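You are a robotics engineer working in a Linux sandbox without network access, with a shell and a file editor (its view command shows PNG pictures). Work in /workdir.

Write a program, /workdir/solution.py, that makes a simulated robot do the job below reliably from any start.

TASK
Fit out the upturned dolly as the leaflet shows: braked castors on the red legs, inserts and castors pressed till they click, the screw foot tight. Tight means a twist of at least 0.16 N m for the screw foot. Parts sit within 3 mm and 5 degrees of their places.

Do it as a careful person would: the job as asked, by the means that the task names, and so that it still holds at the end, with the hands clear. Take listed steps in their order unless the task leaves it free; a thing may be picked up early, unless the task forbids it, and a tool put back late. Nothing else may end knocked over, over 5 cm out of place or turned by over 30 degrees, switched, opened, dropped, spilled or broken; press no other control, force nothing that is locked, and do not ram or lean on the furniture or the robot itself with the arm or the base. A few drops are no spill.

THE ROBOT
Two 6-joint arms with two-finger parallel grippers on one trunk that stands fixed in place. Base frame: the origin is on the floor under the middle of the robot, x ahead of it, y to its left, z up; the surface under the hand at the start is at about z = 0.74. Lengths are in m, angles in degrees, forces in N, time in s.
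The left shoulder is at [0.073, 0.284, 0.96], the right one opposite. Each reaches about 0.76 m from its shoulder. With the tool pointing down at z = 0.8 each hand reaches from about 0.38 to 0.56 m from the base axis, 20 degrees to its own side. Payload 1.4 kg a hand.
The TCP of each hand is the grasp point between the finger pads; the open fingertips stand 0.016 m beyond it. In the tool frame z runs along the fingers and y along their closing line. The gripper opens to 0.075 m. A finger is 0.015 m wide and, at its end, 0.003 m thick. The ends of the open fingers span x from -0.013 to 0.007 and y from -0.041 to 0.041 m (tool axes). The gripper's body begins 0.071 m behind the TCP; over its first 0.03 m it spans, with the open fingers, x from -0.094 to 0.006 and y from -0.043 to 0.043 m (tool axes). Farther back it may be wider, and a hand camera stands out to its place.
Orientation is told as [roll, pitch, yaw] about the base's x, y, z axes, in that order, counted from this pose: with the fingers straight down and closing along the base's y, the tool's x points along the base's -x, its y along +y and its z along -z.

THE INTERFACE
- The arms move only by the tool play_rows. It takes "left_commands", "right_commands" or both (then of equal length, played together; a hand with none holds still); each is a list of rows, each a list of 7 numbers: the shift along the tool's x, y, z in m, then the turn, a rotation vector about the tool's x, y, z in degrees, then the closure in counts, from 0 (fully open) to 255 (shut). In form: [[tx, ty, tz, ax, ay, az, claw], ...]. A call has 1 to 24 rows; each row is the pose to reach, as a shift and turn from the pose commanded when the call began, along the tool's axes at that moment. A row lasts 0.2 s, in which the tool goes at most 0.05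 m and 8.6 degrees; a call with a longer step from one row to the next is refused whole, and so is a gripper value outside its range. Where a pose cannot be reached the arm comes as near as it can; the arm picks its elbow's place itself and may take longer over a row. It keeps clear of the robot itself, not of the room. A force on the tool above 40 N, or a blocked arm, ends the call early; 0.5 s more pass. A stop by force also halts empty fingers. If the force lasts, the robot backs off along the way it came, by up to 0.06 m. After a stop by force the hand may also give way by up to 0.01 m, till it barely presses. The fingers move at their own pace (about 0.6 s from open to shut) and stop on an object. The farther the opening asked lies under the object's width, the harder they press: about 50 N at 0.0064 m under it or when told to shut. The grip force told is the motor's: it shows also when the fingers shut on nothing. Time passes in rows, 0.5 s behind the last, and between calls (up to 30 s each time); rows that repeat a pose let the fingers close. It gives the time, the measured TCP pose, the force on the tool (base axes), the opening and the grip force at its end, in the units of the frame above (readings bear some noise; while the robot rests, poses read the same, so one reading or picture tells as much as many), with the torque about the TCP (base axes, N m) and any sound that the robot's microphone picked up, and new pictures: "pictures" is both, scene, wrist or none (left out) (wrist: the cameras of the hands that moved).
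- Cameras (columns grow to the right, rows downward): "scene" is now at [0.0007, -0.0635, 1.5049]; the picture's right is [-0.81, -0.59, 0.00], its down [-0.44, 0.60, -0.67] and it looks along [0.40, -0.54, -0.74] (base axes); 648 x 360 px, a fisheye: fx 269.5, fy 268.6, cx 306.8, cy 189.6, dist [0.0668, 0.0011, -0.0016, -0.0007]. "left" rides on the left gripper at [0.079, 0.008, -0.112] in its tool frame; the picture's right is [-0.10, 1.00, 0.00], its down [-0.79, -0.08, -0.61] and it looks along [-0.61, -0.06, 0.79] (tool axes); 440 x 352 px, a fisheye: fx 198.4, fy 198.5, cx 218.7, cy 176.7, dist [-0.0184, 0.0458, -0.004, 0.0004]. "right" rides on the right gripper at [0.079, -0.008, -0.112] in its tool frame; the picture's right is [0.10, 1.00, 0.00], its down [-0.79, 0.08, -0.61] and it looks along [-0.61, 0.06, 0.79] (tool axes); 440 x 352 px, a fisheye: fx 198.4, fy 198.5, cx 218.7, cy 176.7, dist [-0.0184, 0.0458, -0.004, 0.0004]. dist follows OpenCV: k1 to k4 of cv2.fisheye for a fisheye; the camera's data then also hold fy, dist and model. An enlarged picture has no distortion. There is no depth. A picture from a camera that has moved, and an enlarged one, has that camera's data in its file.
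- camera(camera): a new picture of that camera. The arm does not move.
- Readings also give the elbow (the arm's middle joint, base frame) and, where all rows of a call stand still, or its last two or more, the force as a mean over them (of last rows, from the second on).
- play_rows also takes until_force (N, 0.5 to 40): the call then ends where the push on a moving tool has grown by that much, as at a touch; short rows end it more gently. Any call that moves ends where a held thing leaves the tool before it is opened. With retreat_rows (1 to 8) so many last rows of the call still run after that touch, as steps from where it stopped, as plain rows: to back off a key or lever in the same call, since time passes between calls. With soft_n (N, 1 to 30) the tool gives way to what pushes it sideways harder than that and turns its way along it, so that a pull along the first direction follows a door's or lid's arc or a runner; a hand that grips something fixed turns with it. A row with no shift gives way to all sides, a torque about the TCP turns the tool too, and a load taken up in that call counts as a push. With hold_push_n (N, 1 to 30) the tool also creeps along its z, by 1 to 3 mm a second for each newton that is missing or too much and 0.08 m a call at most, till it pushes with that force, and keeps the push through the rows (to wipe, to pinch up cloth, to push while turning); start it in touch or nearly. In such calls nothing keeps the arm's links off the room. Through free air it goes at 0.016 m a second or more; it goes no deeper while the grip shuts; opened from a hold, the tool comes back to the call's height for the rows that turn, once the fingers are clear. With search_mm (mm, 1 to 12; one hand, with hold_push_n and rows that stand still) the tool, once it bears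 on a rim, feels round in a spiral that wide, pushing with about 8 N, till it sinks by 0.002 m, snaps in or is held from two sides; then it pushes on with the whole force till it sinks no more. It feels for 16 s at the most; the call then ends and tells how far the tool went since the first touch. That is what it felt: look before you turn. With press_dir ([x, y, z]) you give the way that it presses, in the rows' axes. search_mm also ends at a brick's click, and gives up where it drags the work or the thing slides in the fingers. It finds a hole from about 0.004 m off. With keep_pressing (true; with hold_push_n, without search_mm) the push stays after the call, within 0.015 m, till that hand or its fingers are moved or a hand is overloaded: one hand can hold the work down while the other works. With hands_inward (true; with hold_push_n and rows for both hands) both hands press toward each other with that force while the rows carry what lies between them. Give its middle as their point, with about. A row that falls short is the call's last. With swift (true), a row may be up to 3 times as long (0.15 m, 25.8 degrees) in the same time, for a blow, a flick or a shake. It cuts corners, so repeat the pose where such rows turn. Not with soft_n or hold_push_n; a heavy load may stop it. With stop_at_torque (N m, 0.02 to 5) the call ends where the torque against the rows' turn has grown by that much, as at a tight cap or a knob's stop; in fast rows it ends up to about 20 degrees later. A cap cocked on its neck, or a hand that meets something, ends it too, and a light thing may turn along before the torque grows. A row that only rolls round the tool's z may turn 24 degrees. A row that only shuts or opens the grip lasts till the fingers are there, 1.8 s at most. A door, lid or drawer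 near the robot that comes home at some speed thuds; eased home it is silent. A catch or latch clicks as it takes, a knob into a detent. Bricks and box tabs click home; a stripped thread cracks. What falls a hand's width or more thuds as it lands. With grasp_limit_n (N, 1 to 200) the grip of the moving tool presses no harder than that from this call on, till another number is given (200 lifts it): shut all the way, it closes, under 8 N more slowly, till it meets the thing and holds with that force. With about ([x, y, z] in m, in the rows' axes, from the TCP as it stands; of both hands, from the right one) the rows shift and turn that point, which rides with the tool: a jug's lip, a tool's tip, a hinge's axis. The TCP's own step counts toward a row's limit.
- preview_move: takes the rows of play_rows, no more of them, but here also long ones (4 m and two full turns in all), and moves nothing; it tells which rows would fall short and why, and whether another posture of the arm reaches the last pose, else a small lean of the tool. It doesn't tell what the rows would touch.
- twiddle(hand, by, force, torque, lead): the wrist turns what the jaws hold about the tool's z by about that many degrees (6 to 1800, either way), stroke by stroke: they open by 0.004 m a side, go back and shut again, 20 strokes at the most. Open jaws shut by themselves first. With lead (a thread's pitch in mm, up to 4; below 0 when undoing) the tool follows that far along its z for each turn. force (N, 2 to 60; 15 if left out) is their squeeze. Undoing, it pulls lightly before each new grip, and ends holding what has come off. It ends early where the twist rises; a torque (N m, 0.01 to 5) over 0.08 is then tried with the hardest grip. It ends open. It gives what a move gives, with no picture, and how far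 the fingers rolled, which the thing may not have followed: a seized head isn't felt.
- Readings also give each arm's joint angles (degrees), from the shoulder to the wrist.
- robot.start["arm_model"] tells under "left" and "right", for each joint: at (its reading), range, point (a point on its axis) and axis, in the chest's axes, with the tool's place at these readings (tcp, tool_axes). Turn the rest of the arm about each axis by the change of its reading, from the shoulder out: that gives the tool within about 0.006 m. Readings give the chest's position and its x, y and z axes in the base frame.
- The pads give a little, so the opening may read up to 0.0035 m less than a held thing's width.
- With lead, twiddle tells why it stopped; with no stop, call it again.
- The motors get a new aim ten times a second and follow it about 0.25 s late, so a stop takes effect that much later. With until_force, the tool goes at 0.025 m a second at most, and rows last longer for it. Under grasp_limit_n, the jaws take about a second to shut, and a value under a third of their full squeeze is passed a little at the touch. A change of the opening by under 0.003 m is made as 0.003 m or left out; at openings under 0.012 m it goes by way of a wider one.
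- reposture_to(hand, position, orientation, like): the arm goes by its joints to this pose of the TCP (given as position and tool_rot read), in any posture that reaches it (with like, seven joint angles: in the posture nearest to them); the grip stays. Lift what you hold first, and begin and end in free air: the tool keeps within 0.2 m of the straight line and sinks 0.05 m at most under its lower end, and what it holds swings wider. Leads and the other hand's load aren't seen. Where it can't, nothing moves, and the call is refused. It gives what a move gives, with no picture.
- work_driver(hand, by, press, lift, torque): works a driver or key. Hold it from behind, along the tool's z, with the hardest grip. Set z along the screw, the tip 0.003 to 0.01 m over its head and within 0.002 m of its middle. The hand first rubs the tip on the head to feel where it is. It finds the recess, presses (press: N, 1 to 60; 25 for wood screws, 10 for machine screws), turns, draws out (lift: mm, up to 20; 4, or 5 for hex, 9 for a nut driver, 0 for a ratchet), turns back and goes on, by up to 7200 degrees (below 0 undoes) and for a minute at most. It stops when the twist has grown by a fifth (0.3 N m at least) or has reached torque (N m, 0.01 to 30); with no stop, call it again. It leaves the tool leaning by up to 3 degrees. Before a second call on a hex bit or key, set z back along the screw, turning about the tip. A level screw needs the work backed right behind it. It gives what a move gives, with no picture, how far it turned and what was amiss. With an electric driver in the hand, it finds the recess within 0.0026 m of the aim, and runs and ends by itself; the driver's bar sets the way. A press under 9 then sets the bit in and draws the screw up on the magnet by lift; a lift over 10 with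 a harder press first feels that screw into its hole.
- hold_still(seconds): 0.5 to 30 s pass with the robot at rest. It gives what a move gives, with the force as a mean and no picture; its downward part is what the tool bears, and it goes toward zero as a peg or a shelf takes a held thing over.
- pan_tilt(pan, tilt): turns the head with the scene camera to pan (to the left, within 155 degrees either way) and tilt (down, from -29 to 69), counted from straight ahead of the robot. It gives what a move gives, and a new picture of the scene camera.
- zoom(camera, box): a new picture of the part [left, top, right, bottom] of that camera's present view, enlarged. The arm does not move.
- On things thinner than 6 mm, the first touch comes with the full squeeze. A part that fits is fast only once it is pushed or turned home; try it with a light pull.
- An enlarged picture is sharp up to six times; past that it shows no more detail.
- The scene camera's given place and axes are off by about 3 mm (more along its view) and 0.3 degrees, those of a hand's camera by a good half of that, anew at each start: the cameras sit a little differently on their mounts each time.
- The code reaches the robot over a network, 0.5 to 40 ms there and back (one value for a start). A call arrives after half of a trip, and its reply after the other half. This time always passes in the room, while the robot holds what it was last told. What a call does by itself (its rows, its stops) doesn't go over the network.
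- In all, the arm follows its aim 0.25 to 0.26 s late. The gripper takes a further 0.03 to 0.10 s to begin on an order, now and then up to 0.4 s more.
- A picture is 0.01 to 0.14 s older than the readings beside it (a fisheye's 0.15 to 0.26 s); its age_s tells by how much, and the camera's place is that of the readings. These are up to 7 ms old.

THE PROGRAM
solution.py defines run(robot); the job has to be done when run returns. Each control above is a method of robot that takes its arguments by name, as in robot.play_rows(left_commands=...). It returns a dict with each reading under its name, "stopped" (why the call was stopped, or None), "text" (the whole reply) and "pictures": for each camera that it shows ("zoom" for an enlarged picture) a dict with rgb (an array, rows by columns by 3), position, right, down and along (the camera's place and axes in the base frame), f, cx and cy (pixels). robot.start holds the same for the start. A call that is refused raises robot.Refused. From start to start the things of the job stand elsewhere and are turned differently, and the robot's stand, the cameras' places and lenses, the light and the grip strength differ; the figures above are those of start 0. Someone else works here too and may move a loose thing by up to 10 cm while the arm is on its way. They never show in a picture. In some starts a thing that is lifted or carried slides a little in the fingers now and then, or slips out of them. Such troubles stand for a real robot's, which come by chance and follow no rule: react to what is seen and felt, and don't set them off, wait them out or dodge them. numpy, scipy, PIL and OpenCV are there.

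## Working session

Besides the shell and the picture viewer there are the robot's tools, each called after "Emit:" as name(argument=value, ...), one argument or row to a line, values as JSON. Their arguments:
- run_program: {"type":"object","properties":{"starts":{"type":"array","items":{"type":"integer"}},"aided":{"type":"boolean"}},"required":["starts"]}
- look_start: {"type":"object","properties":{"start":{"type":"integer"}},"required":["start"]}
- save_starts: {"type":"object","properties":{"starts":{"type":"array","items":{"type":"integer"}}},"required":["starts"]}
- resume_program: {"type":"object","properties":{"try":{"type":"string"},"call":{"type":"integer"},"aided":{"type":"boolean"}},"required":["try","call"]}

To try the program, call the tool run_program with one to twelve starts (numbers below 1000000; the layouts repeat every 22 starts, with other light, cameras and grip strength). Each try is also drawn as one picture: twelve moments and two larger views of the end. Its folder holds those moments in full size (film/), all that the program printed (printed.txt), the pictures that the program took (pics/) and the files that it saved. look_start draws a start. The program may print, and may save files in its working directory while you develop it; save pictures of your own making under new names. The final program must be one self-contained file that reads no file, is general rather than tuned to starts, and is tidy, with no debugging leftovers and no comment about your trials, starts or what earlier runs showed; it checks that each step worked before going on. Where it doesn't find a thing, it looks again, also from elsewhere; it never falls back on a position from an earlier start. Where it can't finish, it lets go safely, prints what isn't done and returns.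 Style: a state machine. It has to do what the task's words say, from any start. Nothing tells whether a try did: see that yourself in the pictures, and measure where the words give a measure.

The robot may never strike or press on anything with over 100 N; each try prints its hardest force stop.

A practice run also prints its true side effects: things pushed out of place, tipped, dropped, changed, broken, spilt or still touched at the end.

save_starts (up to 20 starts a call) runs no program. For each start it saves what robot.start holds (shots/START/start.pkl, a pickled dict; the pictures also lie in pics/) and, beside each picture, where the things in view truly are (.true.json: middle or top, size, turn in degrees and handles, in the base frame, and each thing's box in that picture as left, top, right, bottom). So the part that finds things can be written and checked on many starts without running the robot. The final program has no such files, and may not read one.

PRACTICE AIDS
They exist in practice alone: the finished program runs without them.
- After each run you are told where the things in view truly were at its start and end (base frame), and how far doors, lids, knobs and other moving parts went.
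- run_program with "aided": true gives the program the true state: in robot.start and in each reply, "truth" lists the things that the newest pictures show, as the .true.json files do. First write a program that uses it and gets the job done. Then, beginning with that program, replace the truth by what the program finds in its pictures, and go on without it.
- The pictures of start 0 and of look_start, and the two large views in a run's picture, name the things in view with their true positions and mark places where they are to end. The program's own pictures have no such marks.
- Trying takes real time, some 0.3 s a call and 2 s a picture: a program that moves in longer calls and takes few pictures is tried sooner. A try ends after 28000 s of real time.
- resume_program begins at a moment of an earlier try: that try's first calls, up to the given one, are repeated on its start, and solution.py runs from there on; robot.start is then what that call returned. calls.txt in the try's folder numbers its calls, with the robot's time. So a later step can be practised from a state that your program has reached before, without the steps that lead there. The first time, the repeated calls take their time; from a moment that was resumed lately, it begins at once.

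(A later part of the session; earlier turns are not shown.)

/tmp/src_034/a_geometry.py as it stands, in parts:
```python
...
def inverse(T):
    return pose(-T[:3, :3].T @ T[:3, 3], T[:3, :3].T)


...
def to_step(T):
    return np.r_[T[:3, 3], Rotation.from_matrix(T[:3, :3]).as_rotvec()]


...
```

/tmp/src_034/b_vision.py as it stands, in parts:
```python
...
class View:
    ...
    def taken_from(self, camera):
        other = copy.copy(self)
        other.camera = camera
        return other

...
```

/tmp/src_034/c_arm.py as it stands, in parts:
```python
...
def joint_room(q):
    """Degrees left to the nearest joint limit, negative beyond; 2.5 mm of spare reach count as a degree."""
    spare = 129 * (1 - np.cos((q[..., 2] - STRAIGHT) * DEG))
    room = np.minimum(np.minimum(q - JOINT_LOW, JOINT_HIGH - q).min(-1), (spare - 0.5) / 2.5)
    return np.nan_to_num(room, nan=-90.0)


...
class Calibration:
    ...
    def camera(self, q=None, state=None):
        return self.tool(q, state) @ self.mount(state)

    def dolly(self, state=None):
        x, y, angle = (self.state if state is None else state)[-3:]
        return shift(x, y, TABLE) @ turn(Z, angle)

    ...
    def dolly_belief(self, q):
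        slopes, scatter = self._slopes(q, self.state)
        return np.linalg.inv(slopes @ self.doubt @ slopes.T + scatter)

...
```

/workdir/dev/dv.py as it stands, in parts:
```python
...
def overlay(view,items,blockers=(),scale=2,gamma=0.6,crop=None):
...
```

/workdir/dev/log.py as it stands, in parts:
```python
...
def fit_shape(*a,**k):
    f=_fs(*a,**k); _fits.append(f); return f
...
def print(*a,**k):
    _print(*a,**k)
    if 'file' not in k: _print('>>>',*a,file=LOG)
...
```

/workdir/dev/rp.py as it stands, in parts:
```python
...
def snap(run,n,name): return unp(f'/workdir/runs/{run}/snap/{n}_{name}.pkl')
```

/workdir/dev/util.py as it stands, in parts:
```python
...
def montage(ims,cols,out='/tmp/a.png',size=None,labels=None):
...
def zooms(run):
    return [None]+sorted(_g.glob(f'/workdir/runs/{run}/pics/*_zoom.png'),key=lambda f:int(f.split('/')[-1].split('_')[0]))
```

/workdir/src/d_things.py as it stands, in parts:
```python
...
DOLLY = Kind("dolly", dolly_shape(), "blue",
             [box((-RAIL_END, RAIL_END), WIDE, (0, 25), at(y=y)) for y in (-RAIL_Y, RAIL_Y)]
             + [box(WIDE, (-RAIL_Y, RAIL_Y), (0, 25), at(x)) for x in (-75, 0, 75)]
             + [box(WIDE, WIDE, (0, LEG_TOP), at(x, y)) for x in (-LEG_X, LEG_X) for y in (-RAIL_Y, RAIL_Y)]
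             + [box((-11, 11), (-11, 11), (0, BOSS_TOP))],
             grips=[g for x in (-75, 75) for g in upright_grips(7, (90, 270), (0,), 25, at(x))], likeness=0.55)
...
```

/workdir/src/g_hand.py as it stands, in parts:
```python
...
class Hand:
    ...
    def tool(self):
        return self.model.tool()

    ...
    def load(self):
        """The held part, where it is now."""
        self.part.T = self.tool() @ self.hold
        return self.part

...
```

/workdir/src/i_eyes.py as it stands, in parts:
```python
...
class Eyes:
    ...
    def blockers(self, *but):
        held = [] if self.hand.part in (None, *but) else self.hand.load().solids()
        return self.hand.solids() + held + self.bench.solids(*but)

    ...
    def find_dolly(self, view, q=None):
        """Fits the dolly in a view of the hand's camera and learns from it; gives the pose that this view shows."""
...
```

View /workdir/runs/036_start18/film.png

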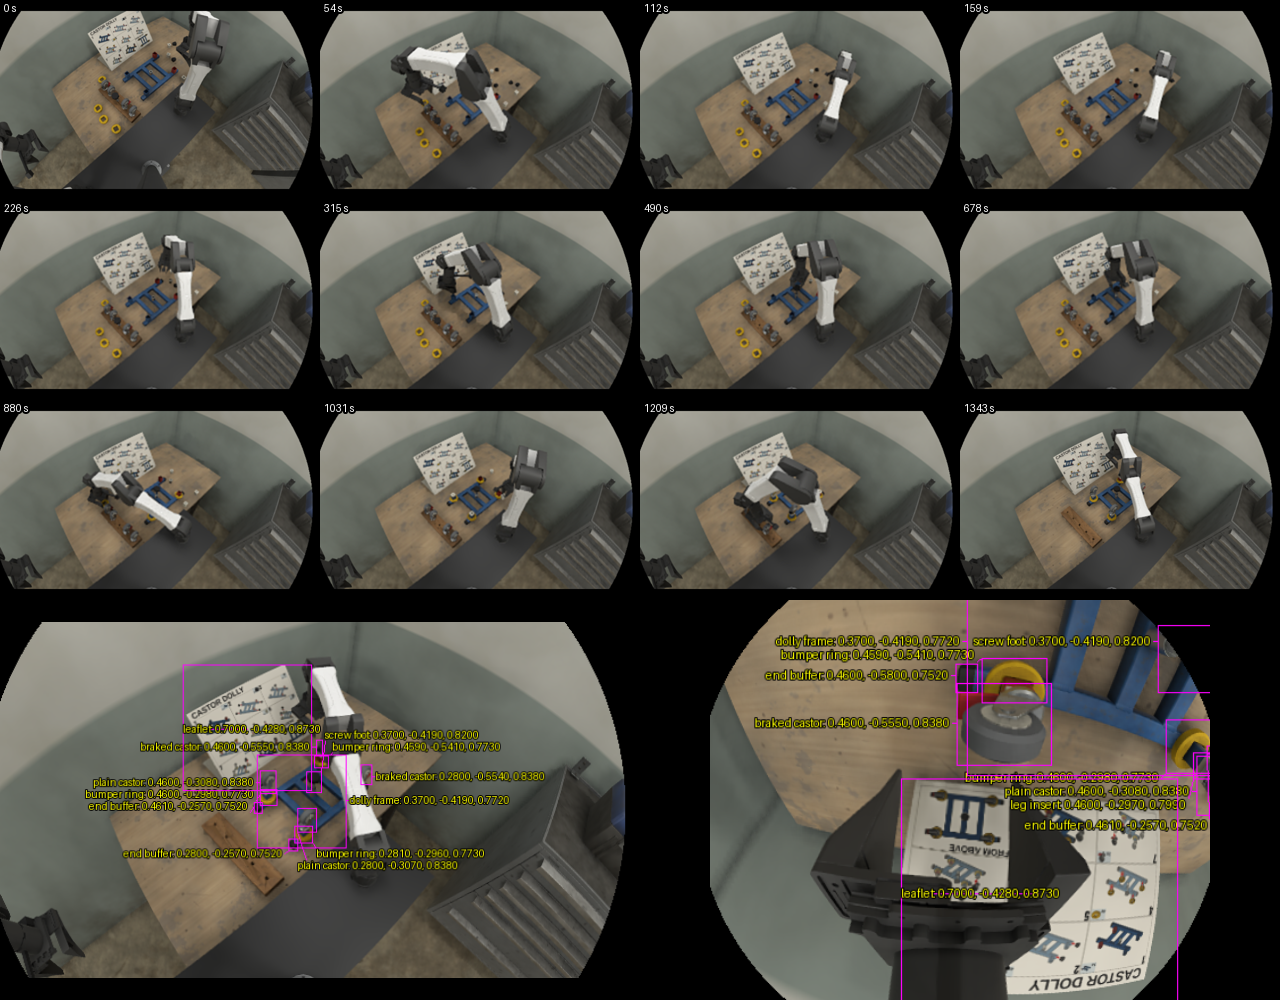

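```bash
cd /workdir; sed -n '655,661p' runs/036_start18/calls.txt | cut -c1-330; grep -h -A0 "! 658" runs/036_start18/log.txt; grep -h "out of reach, appr" runs/03[346]*/log.txt | cut -c1-330; grep -B12 -A22 "! 434" runs/036_start9/log.txt | cut -c1-150 | grep -v "^      F"; awk '$1>=430 && $1<=456' runs/036_start9/settle.txt | cut -d' ' -f1-7,14-22
```

```text
655 1299.0 s play_rows
656 1299.0 s zoom
657 1301.8 s hold_still
658 1302.5 s reposture_to
659 1304.0 s play_rows
660 1305.5 s hold_still
661 1306.2 s reposture_to
   ! 658 reposture_to ['stops so far: 1, the hardest at 40 N', 'stopped (right hand): the force on the tool passed its limit at 40 N (the readings are from after the stop); the commanded pose is now the measured one']
   ! 432 play_rows ["right hand out of reach, approached as far as the arm can: row 1 (row 1: the arm would meet the robot's body; short by 0.005 m and 0.0 degrees)"]
   ! 434 play_rows ["right hand out of reach, approached as far as the arm can: row 1 (row 1: the arm would meet the robot's body; short by 0.007 m and 0.0 degrees)"]
   ! 435 play_rows ["right hand out of reach, approached as far as the arm can: row 1 (row 1: the arm would meet the robot's body; short by 0.015 m and 2.0 degrees)"]
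PRESS t=886 call=422 
RELEASE t=888 call=423 twist -0.02
CHECK t=892 call=426 
   dolly #76 108/0.78 x1 [ 0.1   0.16 -0.07] local [ 0.42 -0.37 -0.51]
   seated #76 bumper ring 146/0.97 x1 [ 0.21 -0.38  1.1  -0.35 -0.18 -0.  ] 
CHOOSE t=892 call=427 
LOOK t=892 call=427 bumper ring[0.23 0.01] -> red corner 1 cost 68 lean 0
   reloc #77 bumper ring [0.23 0.01] 264/0.98 x4 [ 2.6 -4.7  0.8  1. ]
GRASP t=903 call=431 
   ! 432 play_rows ["right hand out of reach, approached as far as the arm can: row 1 (row 1: the arm would meet the robot's body; short by 0.005 m an
   trim #78 267/0.99 x1 True [-0.16  0.25  0.54]
   ! 434 play_rows ["right hand out of reach, approached as far as the arm can: row 1 (row 1: the arm would meet the robot's body; short by 0.007 m an
   ! 435 play_rows ["right hand out of reach, approached as far as the arm can: row 1 (row 1: the arm would meet the robot's body; short by 0.015 m an
   settle [ -1.14   2.25 -45.28]
>>> grasp: the fingers do not get round the bumper ring
RECOVER t=915 call=440 
CHOOSE t=920 call=444 
LOOK t=920 call=444 bumper ring[0.23 0.01] -> red corner 1 cost 39 lean 0
   reloc #79 bumper ring [0.23 0.01] 263/0.97 x4 [ 1.6 -0.9  0.3  0.3]
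GRASP t=925 call=447 
   trim #80 268/1.00 x1 True [ 0.22 -0.02 -0.82]
   settle [ 4.6  -1.46  1.64]
>>> grasp: the fingers do not get round the bumper ring
RECOVER t=940 call=456 
CHOOSE t=946 call=460 
LOOK t=946 call=460 bumper ring[0.23 0.01] -> red corner 1 cost 24 lean 1
   reloc #81 bumper ring [0.23 0.01] 257/0.95 x4 [-0.6  0.8 -0.4  0.2]
GRASP t=950 call=463 
   trim #82 268/1.00 x1 True [ 0.42  0.27 -0.29]
   settle [0.51 0.23 1.33]
CARRY t=970 call=474 
   load #83 197/0.91 x2  [-1.09 -0.03  0.76] [0.09 0.1  0.07] w 52.9
   dolly #83 65/0.88 x1 [ 0.07 -0.    0.01] local [-0.25 -0.13  0.38]
INSERT t=983 call=479 
434 63.12 43.13 97.79 39.01 -1.01 -2.83 0.37 -4.97 -3.46 8.31 0.36 1.72 -0.3 -0.1 0.7
435 63.12 43.13 97.79 39.01 -1.01 -2.83 0.48 -6.14 -4.47 9.16 0.45 2.23 -0.2 -0.4 0.8
436 63.12 43.13 97.79 39.01 -1.01 -2.83 0.51 -6.26 -3.84 8.77 0.44 1.9 0.0 0.5 -0.5
437 63.12 43.13 97.79 39.01 -1.01 -2.83 0.49 -6.19 -3.88 8.93 0.41 1.8 -0.8 -1.4 -1.0
438 63.12 43.13 97.79 39.01 -1.01 -2.83 0.41 -5.97 -4.11 9.04 0.44 1.77 -0.3 -0.7 0.0
439 63.12 43.13 97.79 39.01 -1.01 -2.83 0.46 -5.97 -4.11 9.04 0.48 1.81 0.1 1.0 0.5
440 63.12 43.13 97.79 39.01 -1.01 -2.83 0.49 -6.28 -3.8 8.95 0.41 1.72 -1.1 -1.2 0.8
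450 62.8 42.93 97.86 39.13 -1.05 -2.93 0.13 -0.8 -0.68 1.2 0.1 0.14 0.0 0.0 4.4
451 62.8 42.93 97.86 39.13 -1.05 -2.93 0.16 -0.72 -0.59 1.17 0.21 0.21 0.4 1.0 2.9
452 62.8 42.93 97.86 39.13 -1.05 -2.93 0.14 -0.67 -0.51 1.19 0.28 0.17 0.7 -0.1 2.5
453 62.8 42.93 97.86 39.13 -1.05 -2.93 0.05 -0.66 -0.31 1.03 0.27 0.25 -0.8 0.8 2.8
454 62.8 42.93 97.86 39.13 -1.05 -2.93 0.03 -0.52 -0.36 1.22 0.27 0.17 0.5 1.4 2.5
455 62.8 42.93 97.86 39.13 -1.05 -2.93 0.08 -0.39 -0.38 1.35 0.27 0.12 0.8 0.3 1.4
456 62.8 42.93 97.86 39.13 -1.05 -2.93 -0.13 -0.39 -0.18 1.19 0.27 0.08 -1.0 -1.7 1.9
```

```bash
cd /workdir/dev; cat > r8.py <<'E'
from rp import *
J,(seat,v)=snap('036_start18',115,'seated'); print(J.arm.q, J.arm.reply['right_joint angles'])
m=J.hand.model; D=m.dolly(); v=v.taken_from(m.camera()); B=J.eyes.blockers(J.bench.dolly)
f=fit_shape(DOLLY.shape,D,[v],m.dolly_belief(J.arm.q)/9,(4,2,1,.6),B); print(f.found,f.expected,to_step(inverse(D)@f.T))
a=overlay(v,[(DOLLY.shape,f.T)],B,1); T=J.eyes.find_dolly(v); b=overlay(v,[(DOLLY.shape,T)],B,1)
os.remove('/tmp/a.png'); montage([a,b],2)
E
python r8.py; python - <<'E'
import json,glob
for f in sorted(glob.glob('/workdir/runs/036_start18/pics/*'))[-3:]: print(f)
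E
```

```text
[-32.5228  58.5755  30.0451  68.2304  -1.2018 -33.422 ] [-32.6, 58.5, 0.0, 30.1, 68.2, 88.8, -33.4]
0 73 [-0.0001  0.0006 -0.0001  0.0005  0.     -0.001 ]
/workdir/runs/036_start18/pics/694_zoom.png
/workdir/runs/036_start18/pics/711_zoom.json
/workdir/runs/036_start18/pics/711_zoom.png
```

View /tmp/a.png

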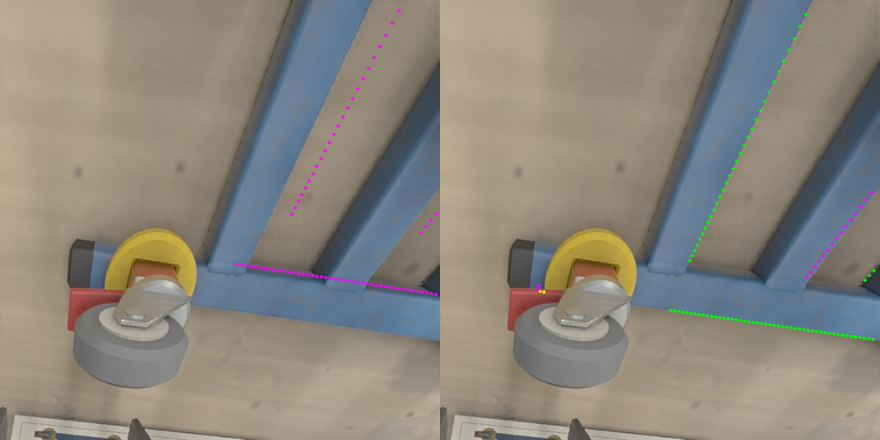

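```bash
cd /workdir/dev; cat > r9.py <<'E'
from rp import *
J,(seat,v)=snap('036_start18',115,'seated')
p=load(zooms('036_start18')[115]); print({k:v for k,v in p.items() if k!='rgb'})
print('reading cam',(J.arm.reading@J.arm.mount)[:3,3]); print('aim',J.arm.aim,'q',J.arm.q, 'bias',J.hand.bias); print(J.arm.reply['text'])
print(J.hand.model.tool(J.arm.aim)[:3,3],J.hand.tool()[:3,3], joint_room(J.arm.aim))
# how far the camera in the zoom's own data is from the last reading, over all snapshots
for f in sorted(glob.glob('/workdir/runs/036*/snap/*_seated.pkl')):
    run=f.split('/')[3]; n=int(f.split('/')[-1].split('_')[0]); J,_=snap(run,n,'seated'); p=load(zooms(run)[n])
    d=np.linalg.norm(p['position']-(J.arm.reading@J.arm.mount)[:3,3])*1e3; e=np.abs(J.arm.aim-J.arm.q).max()
    if d>0.5 or e>1.5 or J.arm.q[2]<45: print(run,n,'%.1f mm'%d,J.arm.q.round(0),(J.arm.aim-J.arm.q).round(1))
E
python r9.py
```

```text
{'position': array([ 0.3993, -0.6035,  1.0059]), 'right': array([-0.0748,  0.9695, -0.2335]), 'down': array([0.5312, 0.2369, 0.8135]), 'along': array([ 0.844 , -0.0632, -0.5327]), 'f': 293.8, 'cx': 70.6, 'cy': 448.4, 'age_s': 0.219}
reading cam [ 0.3964 -0.6027  1.0032]
aim [-32.8003  59.2381  28.2063  84.3536  -1.313  -33.5963] q [-32.5228  58.5755  30.0451  68.2304  -1.2018 -33.422 ] bias [-0.1612 -0.5466 -0.1995  0.76    0.2303 -0.0904]
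time: 1299.0
left_position: [0.3, 0.3798, 0.9699]
left_tool_rot: [-0.1, 0.1, 0.2]
left_ft_force: [0.1, 0.0, -0.9]
left_mean force: [-0.01, 0.08, 0.33]
left_ft_torque: [0.01, -0.01, -0.01]
left_width: 0.0749
left_finger_force: 0.1
left_joint angles: [-15.8, 5.2, 0.0, 101.5, 73.5, 90.0, -15.6]
left_elbow: [0.102, 0.312, 1.223]
right_position: [0.5122, -0.6131, 0.9277]
right_tool_rot: [-12.3, -19.8, 3.3]
right_ft_force: [-11.2, 8.3, -8.6]
right_mean force: [-10.09, 7.03, -7.02]
right_ft_torque: [-0.95, -1.48, -0.04]
right_width: 0.063
right_finger_force: 0.1
right_joint angles: [-32.6, 58.5, 0.0, 30.1, 68.2, 88.8, -33.4]
right_elbow: [0.2671, -0.432, 1.098]
right joints allow a turn about the tool's z of: [10.0, -80.0]
chest position: [-0.0001, -0.0001, 0.96]
chest axes: [[1.0, 0.0, 0.0], [0.0, 1.0, 0.0], [0.0, 0.0, 1.0]]
head pan, tilt: [-42.0, 57.9]
[ 0.4545 -0.5602  0.9157] [ 0.5078 -0.591   0.9116] 1.4313189527898682
036_start17 101 2.8 mm [-36.  50.  58.  69.   1.  55.] [-0.1  0.1 -0.7  0.5  0.3  0.1]
036_start17 105 2.7 mm [ -1.  -1. 122.  57.   0.   0.] [-0.2 -0.4 -0.1  0.  -0.1 -0.1]
036_start17 109 3.0 mm [-1. 39. 69. 70.  0.  0.] [-0.1 -0.4 -0.2  0.1 -0.  -0.1]
036_start17 113 2.9 mm [-44.  19.  98.  61.   1. -44.] [-0.1 -0.2 -0.1 -0.2 -0.3 -0.1]
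036_start17 117 3.1 mm [-33.  39.  68.  59.  -7. -32.] [-0.3 -0.4  0.  -0.1  0.   0. ]
036_start17 18 3.3 mm [-36.  46.  65.  56.   0.  21.] [-0.3  0.   0.2 -0.2 -0.4 -0.3]
036_start17 30 3.1 mm [-50.  30.  93.  54.   1.  -1.] [ 0.2 -0.  -0.3  0.2 -0.1 -0.2]
036_start17 41 3.0 mm [ 19.   8. 124.  46.  -0. -19.] [-0.1  0.1 -0.  -0.  -0.  -0. ]
036_start17 49 3.0 mm [ 10.  45.  69.  64.  -0. -21.] [0.2 0.1 0.  0.  0.2 0. ]
036_start17 53 2.8 mm [-28.  15. 113.  50.   1.  91.] [-0.   0.6  0.1  0.2  0.5  0.7]
036_start17 54 3.0 mm [-28.  15. 113.  50.   1.  92.] [-0.1  0.4  0.2  0.   0.1  0.2]
036_start17 55 2.8 mm [-28.  16. 113.  50.   1.  91.] [ 0.2  0.1  0.4 -0.1  0.2  0.6]
036_start17 56 3.0 mm [-28.  16. 113.  49.   1.  92.] [-0.1  0.4 -0.1  0.1 -0.1  0. ]
036_start17 57 2.9 mm [-28.  16. 113.  49.   1.  91.] [ 0.1 -0.  -0.   0.2  0.2  0.6]
036_start17 58 3.0 mm [-28.  16. 113.  49.   1.  91.] [ 0.   0.2  0.4 -0.   0.   0.6]
036_start17 59 3.0 mm [-28.  16. 114.  49.   1.  92.] [-0.2  0.4 -0.   0.1 -0.2  0.1]
036_start17 60 3.1 mm [-28.  16. 113.  49.   1.  91.] [-0.1  0.3  0.5 -0.3  0.1  0.8]
036_start17 61 2.9 mm [-28.  16. 114.  49.   1.  91.] [-0.2  0.2  0.4 -0.1 -0.2  0.7]
036_start17 62 3.1 mm [-28.  16. 113.  49.   1.  91.] [-0.1  0.3  0.7 -0.5  0.   0.9]
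036_start17 63 2.7 mm [-28.  16. 114.  48.   1.  92.] [-0.   0.   0.5 -0.3  0.   0.2]
036_start17 64 2.7 mm [-27.  17. 114.  48.   1.  91.] [-0.4 -0.1  0.6 -0.2  0.1  0.7]
036_start17 65 2.7 mm [-20.  22.  94.  62.   0.  -0.] [-0.1 -0.6  0.3 -0.2 -0.2 -0.2]
036_start17 69 3.1 mm [ -3.   5. 135.  37.  -0.  27.] [-0.  -0.4 -0.  -0.  -0.1  0. ]
036_start17 73 3.1 mm [-5. 33. 96. 48.  0. 86.] [ 0.  -0.3 -0.2  0.   0.   0.2]
036_start17 77 2.9 mm [-53.  24. 110.  43.   0.  38.] [-0.1 -0.2 -0.1  0.2 -0.  -0. ]
036_start17 84 3.0 mm [-36.  53.  61.  63.  -0.  55.] [-0.3 -0.4 -0.2  0.2  0.1 -0.2]
036_start17 88 3.0 mm [ -8.  -7. 137.  48.   1.  83.] [-0.2 -0.4  0.  -0.1 -0.  -0.2]
036_start17 92 3.0 mm [  8.  31.  90.  57.  -1. -82.] [-0.4 -0.1 -0.5  0.2 -0.2 -0. ]
036_start17 96 3.1 mm [-53.  19. 107.  50.   1.  38.] [-0.1 -0.2 -0.  -0.2  0.3  0.1]
036_start17 97 3.4 mm [-53.  21. 106.  51.   1.  38.] [-0.1 -0.  -0.2  0.1 -0.1  0.2]
036_start18 101 4.4 mm [ -3.  -6. 125.  54.  -2.  -4.] [-0.1 -0.4 -0.  -0.   0.  -0.1]
036_start18 105 4.7 mm [-2. 34. 77. 62. -2. -3.] [-0.1 -0.3 -0.5  0.5  0.1 -0.2]
036_start18 109 4.2 mm [-48.  17.  99.  56.  -1. -49.] [-0.3 -0.4 -0.3  0.2 -0.  -0.2]
036_start18 115 4.1 mm [-33.  59.  30.  68.  -1. -33.] [-0.3  0.7 -1.8 16.1 -0.1 -0.2]
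036_start18 17 4.5 mm [-53.  27.  96.  49.  -2.  -4.] [ 0.1 -0.2 -0.1 -0.   0.  -0.3]
036_start18 25 4.6 mm [-39.  42.  71.  49.  -3.  18.] [ 0.1 -0.4 -0.  -0.2 -0.1 -0. ]
036_start18 35 4.1 mm [  9.  38.  78.  56.  -3. -23.] [ 0.2  0.7 -0.4  0.4  0.2  0.1]
036_start18 44 4.4 mm [ 18.   3. 128.  42.  -3. -20.] [ 0.2 -0.1  0.3 -0.1  0.3  0.2]
036_start18 48 4.3 mm [-32.  12. 116.  45.  -1.  88.] [-0.1  0.1  0.1 -0.  -0.1  0.2]
036_start18 49 4.2 mm [-32.  12. 116.  45.  -1.  88.] [ 0.   0.1  0.4 -0.2  0.   0.2]
036_start18 50 4.1 mm [-32.  12. 116.  45.  -1.  88.] [-0.   0.1  0.4 -0.3 -0.1  0.1]
036_start18 51 3.9 mm [-32.  12. 116.  45.  -1.  88.] [ 0.  -0.   0.5 -0.2  0.1  0.2]
036_start18 52 4.1 mm [-32.  12. 116.  45.  -1.  88.] [-0.1  0.3  0.2 -0.   0.  -0. ]
036_start18 53 3.7 mm [-32.  13. 116.  45.  -1.  88.] [ 0.1 -0.2  0.5 -0.3  0.2  0.6]
036_start18 54 4.1 mm [-32.  12. 116.  44.  -1.  88.] [ 0.   0.1  0.5 -0.2  0.1  0.3]
036_start18 55 3.9 mm [-32.  13. 116.  44.  -1.  88.] [ 0.  -0.1  0.6 -0.4  0.2  0.4]
036_start18 56 4.1 mm [-32.  13. 117.  44.  -1.  88.] [ 0.1  0.1  0.1 -0.2  0.2  0.4]
036_start18 57 4.1 mm [-32.  13. 117.  44.  -1.  88.] [ 0.   0.2  0.4 -0.2  0.1  0.5]
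036_start18 58 4.2 mm [-32.  13. 117.  44.  -1.  88.] [-0.1  0.2  0.4 -0.2 -0.1  0.2]
036_start18 59 4.1 mm [-32.  13. 117.  43.  -1.  88.] [-0.2  0.   0.4 -0.  -0.1  0.3]
036_start18 60 4.6 mm [-24.  19.  97.  57.  -2.  -3.] [-0.1 -0.7  0.3 -0.3 -0.2  0.1]
036_start18 65 4.2 mm [ -0.   2. 136.  35.  -2.  -1.] [-0.  -0.5  0.2 -0.3 -0.2 -0. ]
036_start18 69 4.0 mm [ -8.  27. 106.  41.  -2.  97.] [ 0.1 -0.3 -0.2  0.   0.2 -0. ]
036_start18 73 4.3 mm [-58.  22. 111.  39.  -2.  32.] [ 0.  -0.2 -0.2  0.   0.2 -0. ]
036_start18 77 4.5 mm [-36.  39.  83.  43. -15. -66.] [-0.1 -0.7  0.2 -0.2 -0.1 -0.2]
036_start18 81 4.2 mm [-11. -13. 140.  46.  -0.  78.] [-0.1 -0.4 -0.1 -0.   0.2 -0.1]
036_start18 85 4.1 mm [  6.  26.  97.  50.  -3. -85.] [-0.2 -0.1 -0.5  0.5 -0.2 -0.1]
036_start18 89 4.4 mm [-47.  18. 108.  46.  -2. -48.] [-0.3 -0.1 -0.5  0.3 -0.2 -0.3]
036_start18 97 4.3 mm [-39.  48.  61.  63.  -0.  51.] [-0.  -0.5  0.  -0.   0.4  0.1]
036_start19 100 4.3 mm [-28.  39.  77.  56.  13.  59.] [ 0.2 -0.7  0.4 -0.3  0.3  0.2]
036_start19 104 4.7 mm [  1.   1. 120.  59.  -2.  -1.] [ 0.3 -0.4 -0.1  0.2  0.2  0.2]
036_start19 108 4.6 mm [ 0. 40. 68. 72. -2. -1.] [ 0.2 -0.6  0.2 -0.1  0.2  0.2]
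036_start19 112 4.6 mm [-43.  19.  98.  62.  -1. -45.] [-0.  -0.5  0.1  0.2 -0.1 -0.1]
036_start19 116 4.5 mm [-33.  38.  70.  59.  -9. -34.] [-0.1 -0.9  0.8 -0.5 -0.  -0. ]
036_start19 25 4.4 mm [-36.  48.  63.  58.  -2.  20.] [ 0.2 -0.2 -0.1 -0.1 -0.  -0.2]
036_start19 33 4.5 mm [-50.  31.  91.  56.  -1.  -2.] [ 0.1  0.3 -0.1  0.2 -0.1 -0. ]
036_start19 40 4.3 mm [ 20.   8. 123.  47.  -2. -21.] [ 0.1  0.5 -0.5  0.2  0.1  0.2]
036_start19 48 4.7 mm [ 11.  46.  67.  66.  -2. -24.] [ 0.2  0.   0.4 -0.3  0.2  0.2]
036_start19 52 3.6 mm [-27.  16. 113.  51.  -1.  90.] [ 0.   0.   0.6 -0.6  0.3  0.1]
036_start19 53 3.8 mm [-27.  16. 113.  51.  -1.  90.] [ 0.1  0.2  0.6 -0.4  0.1  0.4]
036_start19 54 3.8 mm [-27.  16. 113.  51.  -1.  90.] [ 0.1  0.3  0.5 -0.4  0.1  0.3]
036_start19 55 4.1 mm [-27.  16. 113.  51.  -1.  90.] [ 0.1  0.2  0.6 -0.4  0.1  0.2]
036_start19 56 4.0 mm [-27.  16. 113.  50.  -1.  90.] [ 0.   0.3  0.4 -0.2  0.1  0.4]
036_start19 57 4.1 mm [-27.  16. 113.  50.  -1.  90.] [ 0.1  0.2  0.5 -0.4  0.1  0.6]
036_start19 58 3.8 mm [-27.  16. 113.  50.  -1.  90.] [ 0.2  0.1  0.6 -0.4  0.2  0.7]
036_start19 59 3.9 mm [-27.  16. 114.  50.  -1.  90.] [ 0.1  0.2  0.6 -0.4  0.1  0.2]
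036_start19 60 3.9 mm [-27.  16. 114.  50.  -1.  90.] [ 0.2  0.5  0.5 -0.2  0.1  0.8]
036_start19 61 3.9 mm [-27.  16. 114.  49.  -1.  90.] [ 0.1  0.3  0.4 -0.2  0.3  0.2]
036_start19 62 4.0 mm [-27.  16. 114.  50.  -1.  90.] [ 0.1  0.1  0.6 -0.5  0.2  0.2]
036_start19 63 4.1 mm [-26.  17. 114.  49.  -1.  90.] [-0.1 -0.1  0.6 -0.2  0.2  0.6]
036_start19 64 4.5 mm [-19.  22.  94.  63.  -2.  -1.] [ 0.  -0.6  0.3 -0.1  0.1 -0. ]
036_start19 68 4.0 mm [ -7.  -1. 141.  39.  -1.  82.] [ 0.2 -0.4  0.3 -0.3  0.1  0.3]
036_start19 72 4.2 mm [-4. 34. 94. 51. -1. 85.] [ 0.2 -0.5  0.3 -0.2  0.1  0.5]
036_start19 76 3.9 mm [-52.  24. 110.  45.  -2.  36.] [ 0.  -0.4  0.2 -0.1  0.1  0.1]
036_start19 84 4.0 mm [-35.  53.  62.  64.  -1.  54.] [-0.  -0.6  0.1  0.1  0.1 -0. ]
036_start19 88 4.1 mm [ 15.  -6. 136.  49.  -3. -76.] [-0.  -0.1 -0.2  0.1 -0.1 -0. ]
036_start19 92 4.3 mm [-4. 31. 90. 58. -1. 84.] [ 0.2 -0.5  0.1  0.   0.3  0.2]
036_start19 96 4.1 mm [-52.  19. 107.  52.  -1.  37.] [ 0.1 -0.3 -0.2  0.3  0.4  0. ]
036_start6 101 2.8 mm [-7. 37. 82. 66.  1. 85.] [ 0.2  0.  -0.8  0.7  0.3  0.3]
036_start6 105 2.7 mm [-51.  29.  95.  61.   1.  41.] [ 0.1 -0.4 -0.1  0.3  0.1  0.5]
036_start6 112 2.5 mm [ -27.   50.   59.   77.   -1. -114.] [ 0.  -0.  -0.9  0.7 -0.2  0.2]
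036_start6 116 2.4 mm [ -5.   6. 115.  65.   0.  -2.] [ 0.  -0.  -0.3  0.  -0.1  0. ]
036_start6 120 2.3 mm [-3. 49. 53. 85. -0. -1.] [ 0.1 -0.  -1.1  0.6  0.1  0.3]
036_start6 124 2.5 mm [-43.  28.  85.  72.   0. -41.] [-0.   0.1 -0.4  0.1 -0.1  0.2]
036_start6 128 2.5 mm [-33.  49.  50.  73.  -7. -30.] [-0.1 -0.6  0.5 -0.5 -0.1  0.1]
036_start6 18 2.4 mm [-47.  35.  86.  64.   0.   4.] [-0.1  0.5 -0.6  0.3  0.1 -0.2]
036_start6 31 2.6 mm [-34.  56.  50.  69.  -0.  25.] [-0.1 -0.2 -0.6  0.4 -0.2 -0.3]
036_start6 32 2.7 mm [-34.  55.  50.  70.  -0.  25.] [ 0.1  0.1 -0.5  0.2  0.  -0.2]
036_start6 43 2.3 mm [  7.  52.  56.  76.  -1. -20.] [-0.1  0.7 -0.9  0.5  0.2 -0.1]
036_start6 56 2.6 mm [ 12.  13. 119.  53.  -1. -20.] [ 0.   0.4 -0.4  0.2  0.1  0.2]
036_start6 60 2.8 mm [-29.  22. 105.  58.   0.  95.] [-0.   0.3 -0.2  0.3  0.3  0.4]
036_start6 61 2.5 mm [-29.  23. 104.  59.   1.  96.] [ 0.1  0.1 -0.  -0.2  0.3  0.3]
036_start6 62 2.7 mm [-29.  23. 105.  58.   0.  95.] [ 0.   0.3 -0.1  0.2  0.5  0.8]
036_start6 63 2.6 mm [-29.  23. 105.  58.   1.  96.] [-0.1  0.3  0.   0.   0.3  0.2]
036_start6 64 2.6 mm [-29.  23. 105.  58.   0.  96.] [-0.   0.   0.1 -0.   0.5  0.3]
036_start6 65 2.6 mm [-29.  23. 105.  58.   0.  96.] [-0.   0.2 -0.1  0.1  0.4  0.2]
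036_start6 66 2.6 mm [-29.  24. 105.  58.   0.  95.] [ 0.1 -0.   0.2  0.2  0.5  0.6]
036_start6 67 2.8 mm [-29.  24. 105.  58.   1.  95.] [-0.  -0.1  0.3 -0.1  0.2  0.5]
036_start6 68 2.7 mm [-29.  24. 105.  58.   1.  95.] [-0.  -0.2  0.4 -0.3  0.3  0.6]
036_start6 69 2.5 mm [-29.  24. 105.  57.   1.  95.] [0.1 0.1 0.2 0.1 0.3 0.5]
036_start6 70 2.5 mm [-29.  24. 105.  57.   1.  96.] [-0.   0.2 -0.2  0.2  0.2  0.4]
036_start6 71 2.6 mm [-23.  30.  84.  71.   0.  12.] [-0.  -0.4 -0.1  0.1 -0.   0.1]
036_start6 75 2.5 mm [  2.  12. 129.  44.  -0. -26.] [-0.   0.1 -0.8  0.3 -0.1 -0. ]
036_start6 79 2.8 mm [-7. 40. 86. 59.  1. 86.] [ 0.1 -0.2 -0.6  0.5  0.   0.2]
036_start6 86 2.4 mm [-47.  35.  94.  57.   0.   1.] [ 0.3 -0.8  0.4 -0.   0.   0.3]
036_start6 93 2.3 mm [-26.  59.  50.  77.  -1. -84.] [-0.1 -0.  -1.   0.6 -0.2 -0. ]
036_start6 97 2.6 mm [-12.   1. 131.  54.   1.  80.] [ 0.2 -0.2 -0.3  0.5  0.3  0.5]
036_start7 103 2.2 mm [-31.  50.  59.  72.   4.  61.] [-0.1 -0.2 -0.3  0.   0.1 -0.1]
036_start7 107 1.9 mm [  5.   2. 119.  60.   3.   7.] [-0.  -0.  -0.1 -0.1 -0.1  0.1]
036_start7 111 2.2 mm [ 4. 24. 91. 51.  5.  6.] [-0.1 -0.2 -0.2  0.1 -0.1  0.2]
036_start7 115 2.0 mm [-39.  19.  99.  63.   3. -38.] [-0.  -0.  -0.3  0.2 -0.4  0. ]
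036_start7 119 1.9 mm [-33.  24.  95.  37. -12. -28.] [-0.1 -0.1 -0.2  0.2 -0.1 -0.1]
036_start7 19 1.9 mm [-34.  50.  59.  62.   3.  25.] [-0.2  0.2 -0.3  0.3 -0.3 -0.4]
036_start7 30 1.7 mm [-47.  33.  90.  59.   3.   3.] [ 0.   0.1 -0.3  0.1 -0.  -0.1]
036_start7 39 1.6 mm [ 19.  16. 121.  45.   3.   2.] [ 0.1  0.1 -0.   0.   0.1  0.2]
036_start7 47 2.0 mm [ 14.  49.  61.  70.   2. -20.] [ 0.2  0.3 -0.1  0.2  0.4  0.3]
036_start7 51 1.9 mm [-23.  17. 112.  53.   3.  94.] [-0.   0.1  0.5 -0.1  0.2  0.2]
036_start7 52 1.9 mm [-23.  18. 112.  53.   4.  95.] [ 0.   0.1 -0.1  0.  -0.1  0.1]
036_start7 53 1.8 mm [-22.  18. 111.  53.   4.  95.] [-0.1  0.1  0.4 -0.2 -0.   0.5]
036_start7 54 2.0 mm [-23.  18. 112.  53.   4.  95.] [ 0.   0.2  0.2 -0.  -0.   0.2]
036_start7 55 1.5 mm [-23.  18. 112.  53.   3.  95.] [ 0.1  0.3  0.3 -0.1  0.3  0.2]
036_start7 56 2.0 mm [-23.  18. 112.  53.   4.  95.] [0.1 0.1 0.1 0.  0.1 0.2]
036_start7 57 1.7 mm [-22.  18. 112.  52.   4.  95.] [-0.1  0.6  0.1  0.1 -0.   0.1]
036_start7 58 2.1 mm [-23.  18. 112.  53.   4.  94.] [-0.   0.5  0.4 -0.3 -0.   0.6]
036_start7 59 1.8 mm [-23.  18. 112.  52.   4.  95.] [ 0.1  0.2 -0.1  0.2 -0.   0.4]
036_start7 60 2.0 mm [-23.  18. 112.  52.   4.  95.] [ 0.   0.4  0.2 -0.1 -0.   0.4]
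036_start7 61 1.8 mm [-22.  18. 112.  52.   4.  95.] [-0.   0.4  0.2 -0.1 -0.1  0.2]
036_start7 62 1.5 mm [-22.  18. 112.  51.   3.  94.] [-0.1  0.1  0.2  0.1  0.4  0.9]
036_start7 63 2.0 mm [-16.  23.  93.  65.   3.   6.] [-0.  -0.1 -0.5  0.2 -0.   0.1]
036_start7 67 1.6 mm [ -2.   1. 140.  41.   3.  90.] [ 0.  -0.  -0.2 -0.1 -0.   0.1]
036_start7 71 1.8 mm [  8.  45.  77.  59.   3. -20.] [-0.1 -0.3 -0.5  0.2 -0.1 -0. ]
036_start7 75 1.8 mm [-49.  22. 113.  46.   3.  58.] [-0.1 -0.3 -0.  -0.3  0.  -0. ]
036_start7 82 1.9 mm [-32.  55.  60.  68.   3.  61.] [-0.2 -0.4 -0.1 -0.   0.1  0. ]
036_start7 86 2.1 mm [ -2.  -4. 135.  51.   4.  90.] [-0.1  0.  -0.3 -0.   0.2  0.1]
036_start7 91 1.9 mm [-1. 33. 88. 61.  3. 91.] [-0.1 -0.3 -0.1 -0.1  0.2 -0.1]
036_start7 95 2.0 mm [-48.  19. 108.  53.   4.  44.] [ 0.1  0.  -0.4  0.2  0.1  0.3]
036_start9 103 3.5 mm [-53.  24. 100.  55.   2.  37.] [ 0.1 -0.7  0.1  0.1  0.3  0. ]
036_start9 107 3.4 mm [-37.  57.  46.  77.   1.  54.] [ 0.1 -0.9  0.7 -0.1  0.2  0.1]
036_start9 108 3.3 mm [-37.  58.  44.  78.   1.  54.] [ 0.1 -0.4  0.1  0.1  0.2  0.2]
036_start9 112 3.7 mm [ -4.   1. 119.  60.   1.  -3.] [ 0.3 -0.4 -0.   0.1  0.3  0.5]
036_start9 116 3.8 mm [-3. 42. 63. 76.  1. -2.] [ 0.1 -0.2 -0.3  0.   0.2  0.1]
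036_start9 120 3.5 mm [-44.  24.  91.  65.   2. -45.] [-0.2 -0.8  0.2  0.1 -0.   0. ]
036_start9 124 3.8 mm [-34.  43.  60.  65.  -7. -33.] [-0.2 -0.6 -0.2  0.5  0.2 -0.2]
036_start9 19 3.2 mm [-49.  33.  90.  58.   1.  -1.] [ 0.3 -0.5  0.3 -0.1 -0.1  0.1]
036_start9 27 3.4 mm [-35.  49.  61.  61.   0.  22.] [ 0.1  0.2 -0.1  0.1  0.  -0.1]
036_start9 39 3.6 mm [  9.  48.  64.  68.   0. -21.] [ 0.1  0.1  0.1  0.  -0.   0.1]
036_start9 40 3.8 mm [  8.  47.  65.  68.  -0. -22.] [ 0.2  0.2 -0.3  0.3  0.1  0.2]
036_start9 51 4.0 mm [ 14.  10. 122.  49.  -0. -19.] [-0.   0.1 -0.1  0.   0.   0. ]
036_start9 55 3.7 mm [-30.  18. 109.  53.   1.  92.] [0.1 0.8 0.3 0.  0.6 0.5]
036_start9 56 3.9 mm [-30.  19. 109.  54.   1.  93.] [-0.  -0.1  0.6 -0.2  0.3  0.2]
036_start9 57 3.9 mm [-30.  19. 110.  53.   1.  93.] [-0.1  0.4 -0.5  0.5  0.3  0.4]
036_start9 58 3.6 mm [-30.  19. 109.  53.   1.  92.] [0.2 0.2 0.  0.2 0.1 0.8]
036_start9 59 3.7 mm [-30.  19. 109.  53.   1.  92.] [ 0.  -0.   0.4  0.   0.1  0.5]
036_start9 60 3.8 mm [-30.  19. 110.  53.   1.  92.] [-0.1  0.1  0.   0.1  0.1  0.5]
036_start9 61 3.8 mm [-30.  19. 110.  52.   1.  92.] [ 0.2  0.3 -0.2  0.3  0.1  0.8]
036_start9 62 3.6 mm [-30.  19. 110.  52.   1.  92.] [-0.   0.2  0.1  0.1  0.1  0.5]
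036_start9 63 3.6 mm [-30.  20. 110.  52.   1.  93.] [ 0.   0.2 -0.   0.1 -0.1  0.2]
036_start9 64 3.8 mm [-30.  20. 110.  52.   1.  92.] [0.3 0.1 0.2 0.1 0.2 0.9]
036_start9 65 3.6 mm [-30.  20. 110.  51.   1.  93.] [0.  0.1 0.3 0.2 0.  0.4]
036_start9 66 3.7 mm [-30.  20. 110.  51.   1.  92.] [ 0.2  0.3 -0.2  0.6  0.5  0.8]
036_start9 67 3.6 mm [-23.  26.  90.  65.   1.   0.] [-0.1 -0.5 -0.5  0.4 -0.   0.3]
036_start9 72 3.7 mm [ -2.   9. 130.  41.  -0.  -2.] [ 0.2 -0.4 -0.1 -0.  -0.   0.1]
036_start9 76 3.7 mm [-7. 36. 93. 51.  1. 83.] [ 0.  -0.3 -0.5  0.7  0.1  0.2]
036_start9 84 3.6 mm [-45.  29. 103.  48.   1. -30.] [-0.2 -0.7  0.   0.2 -0.  -0.2]
036_start9 91 4.1 mm [-27.  55.  58.  68.   1. -72.] [-0.1 -1.   0.8 -0.4 -0.  -0.1]
036_start9 95 3.5 mm [-12.  -4. 134.  50.   1.  78.] [ 0.1 -0.7  0.   0.3  0.3  0.2]
036_start9 99 3.2 mm [-7. 35. 85. 62.  1. 83.] [ 0.1 -0.8  0.2  0.   0.3  0.1]
```

```bash
cd /workdir; ls; ls src dev; wc -l src/*; cat dev/build.sh
```

```text
__pycache__
dev
pics
runs
shots
solution.py
src
start0
dev:
build.sh
chk.py
dv.py
e1.py
e2.py
ed.py
g1.py
h1.py
h2.py
k1.py
k2.py
k3.py
lay.py
lib0.py
lib1.py
log.py
m1.py
m10.py
m11.py
m2.py
m3.py
m4.py
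m5.py
m6.py
m7.py
m8.py
m9.py
n1.py
n10.py
n11.py
n2.py
n3.py
n4.py
n5.py
n6.py
n7.py
n8.py
n9.py
old
p1.py
p2.py
q1.py
q2.py
q3.py
q4.py
q5.py
q6.py
r1.py
r2.py
r3.py
r4.py
r5.py
r6.py
r7.py
r8.py
r9.py
rp.py
s1.py
s2.py
s3.py
s4.py
sh2.py
show.py
t1.py
t10.py
t11.py
t12.py
t13.py
t14.py
t15.py
t16.py
t17.py
t18.py
t2.py
t20.py
t21.py
t3.py
t4.py
t5.py
t6.py
t7.py
t8.py
t9.py
util.py
x_drop.py
x_ring.py
z1.py

src:
a_geometry.py
b_vision.py
c_arm.py
d_things.py
e_space.py
f_find.py
g_hand.py
h_plan.py
i_eyes.py
j_job.py
    88 src/a_geometry.py
   354 src/b_vision.py
   202 src/c_arm.py
   246 src/d_things.py
    91 src/e_space.py
   163 src/f_find.py
   200 src/g_hand.py
   245 src/h_plan.py
   171 src/i_eyes.py
   466 src/j_job.py
  2226 total
#!/bin/sh
cd /workdir; cat src/[a-y]_*.py > solution.py; for f in "$@"; do cat dev/$f >> solution.py; done; python -m py_compile solution.py && wc -l solution.py
```

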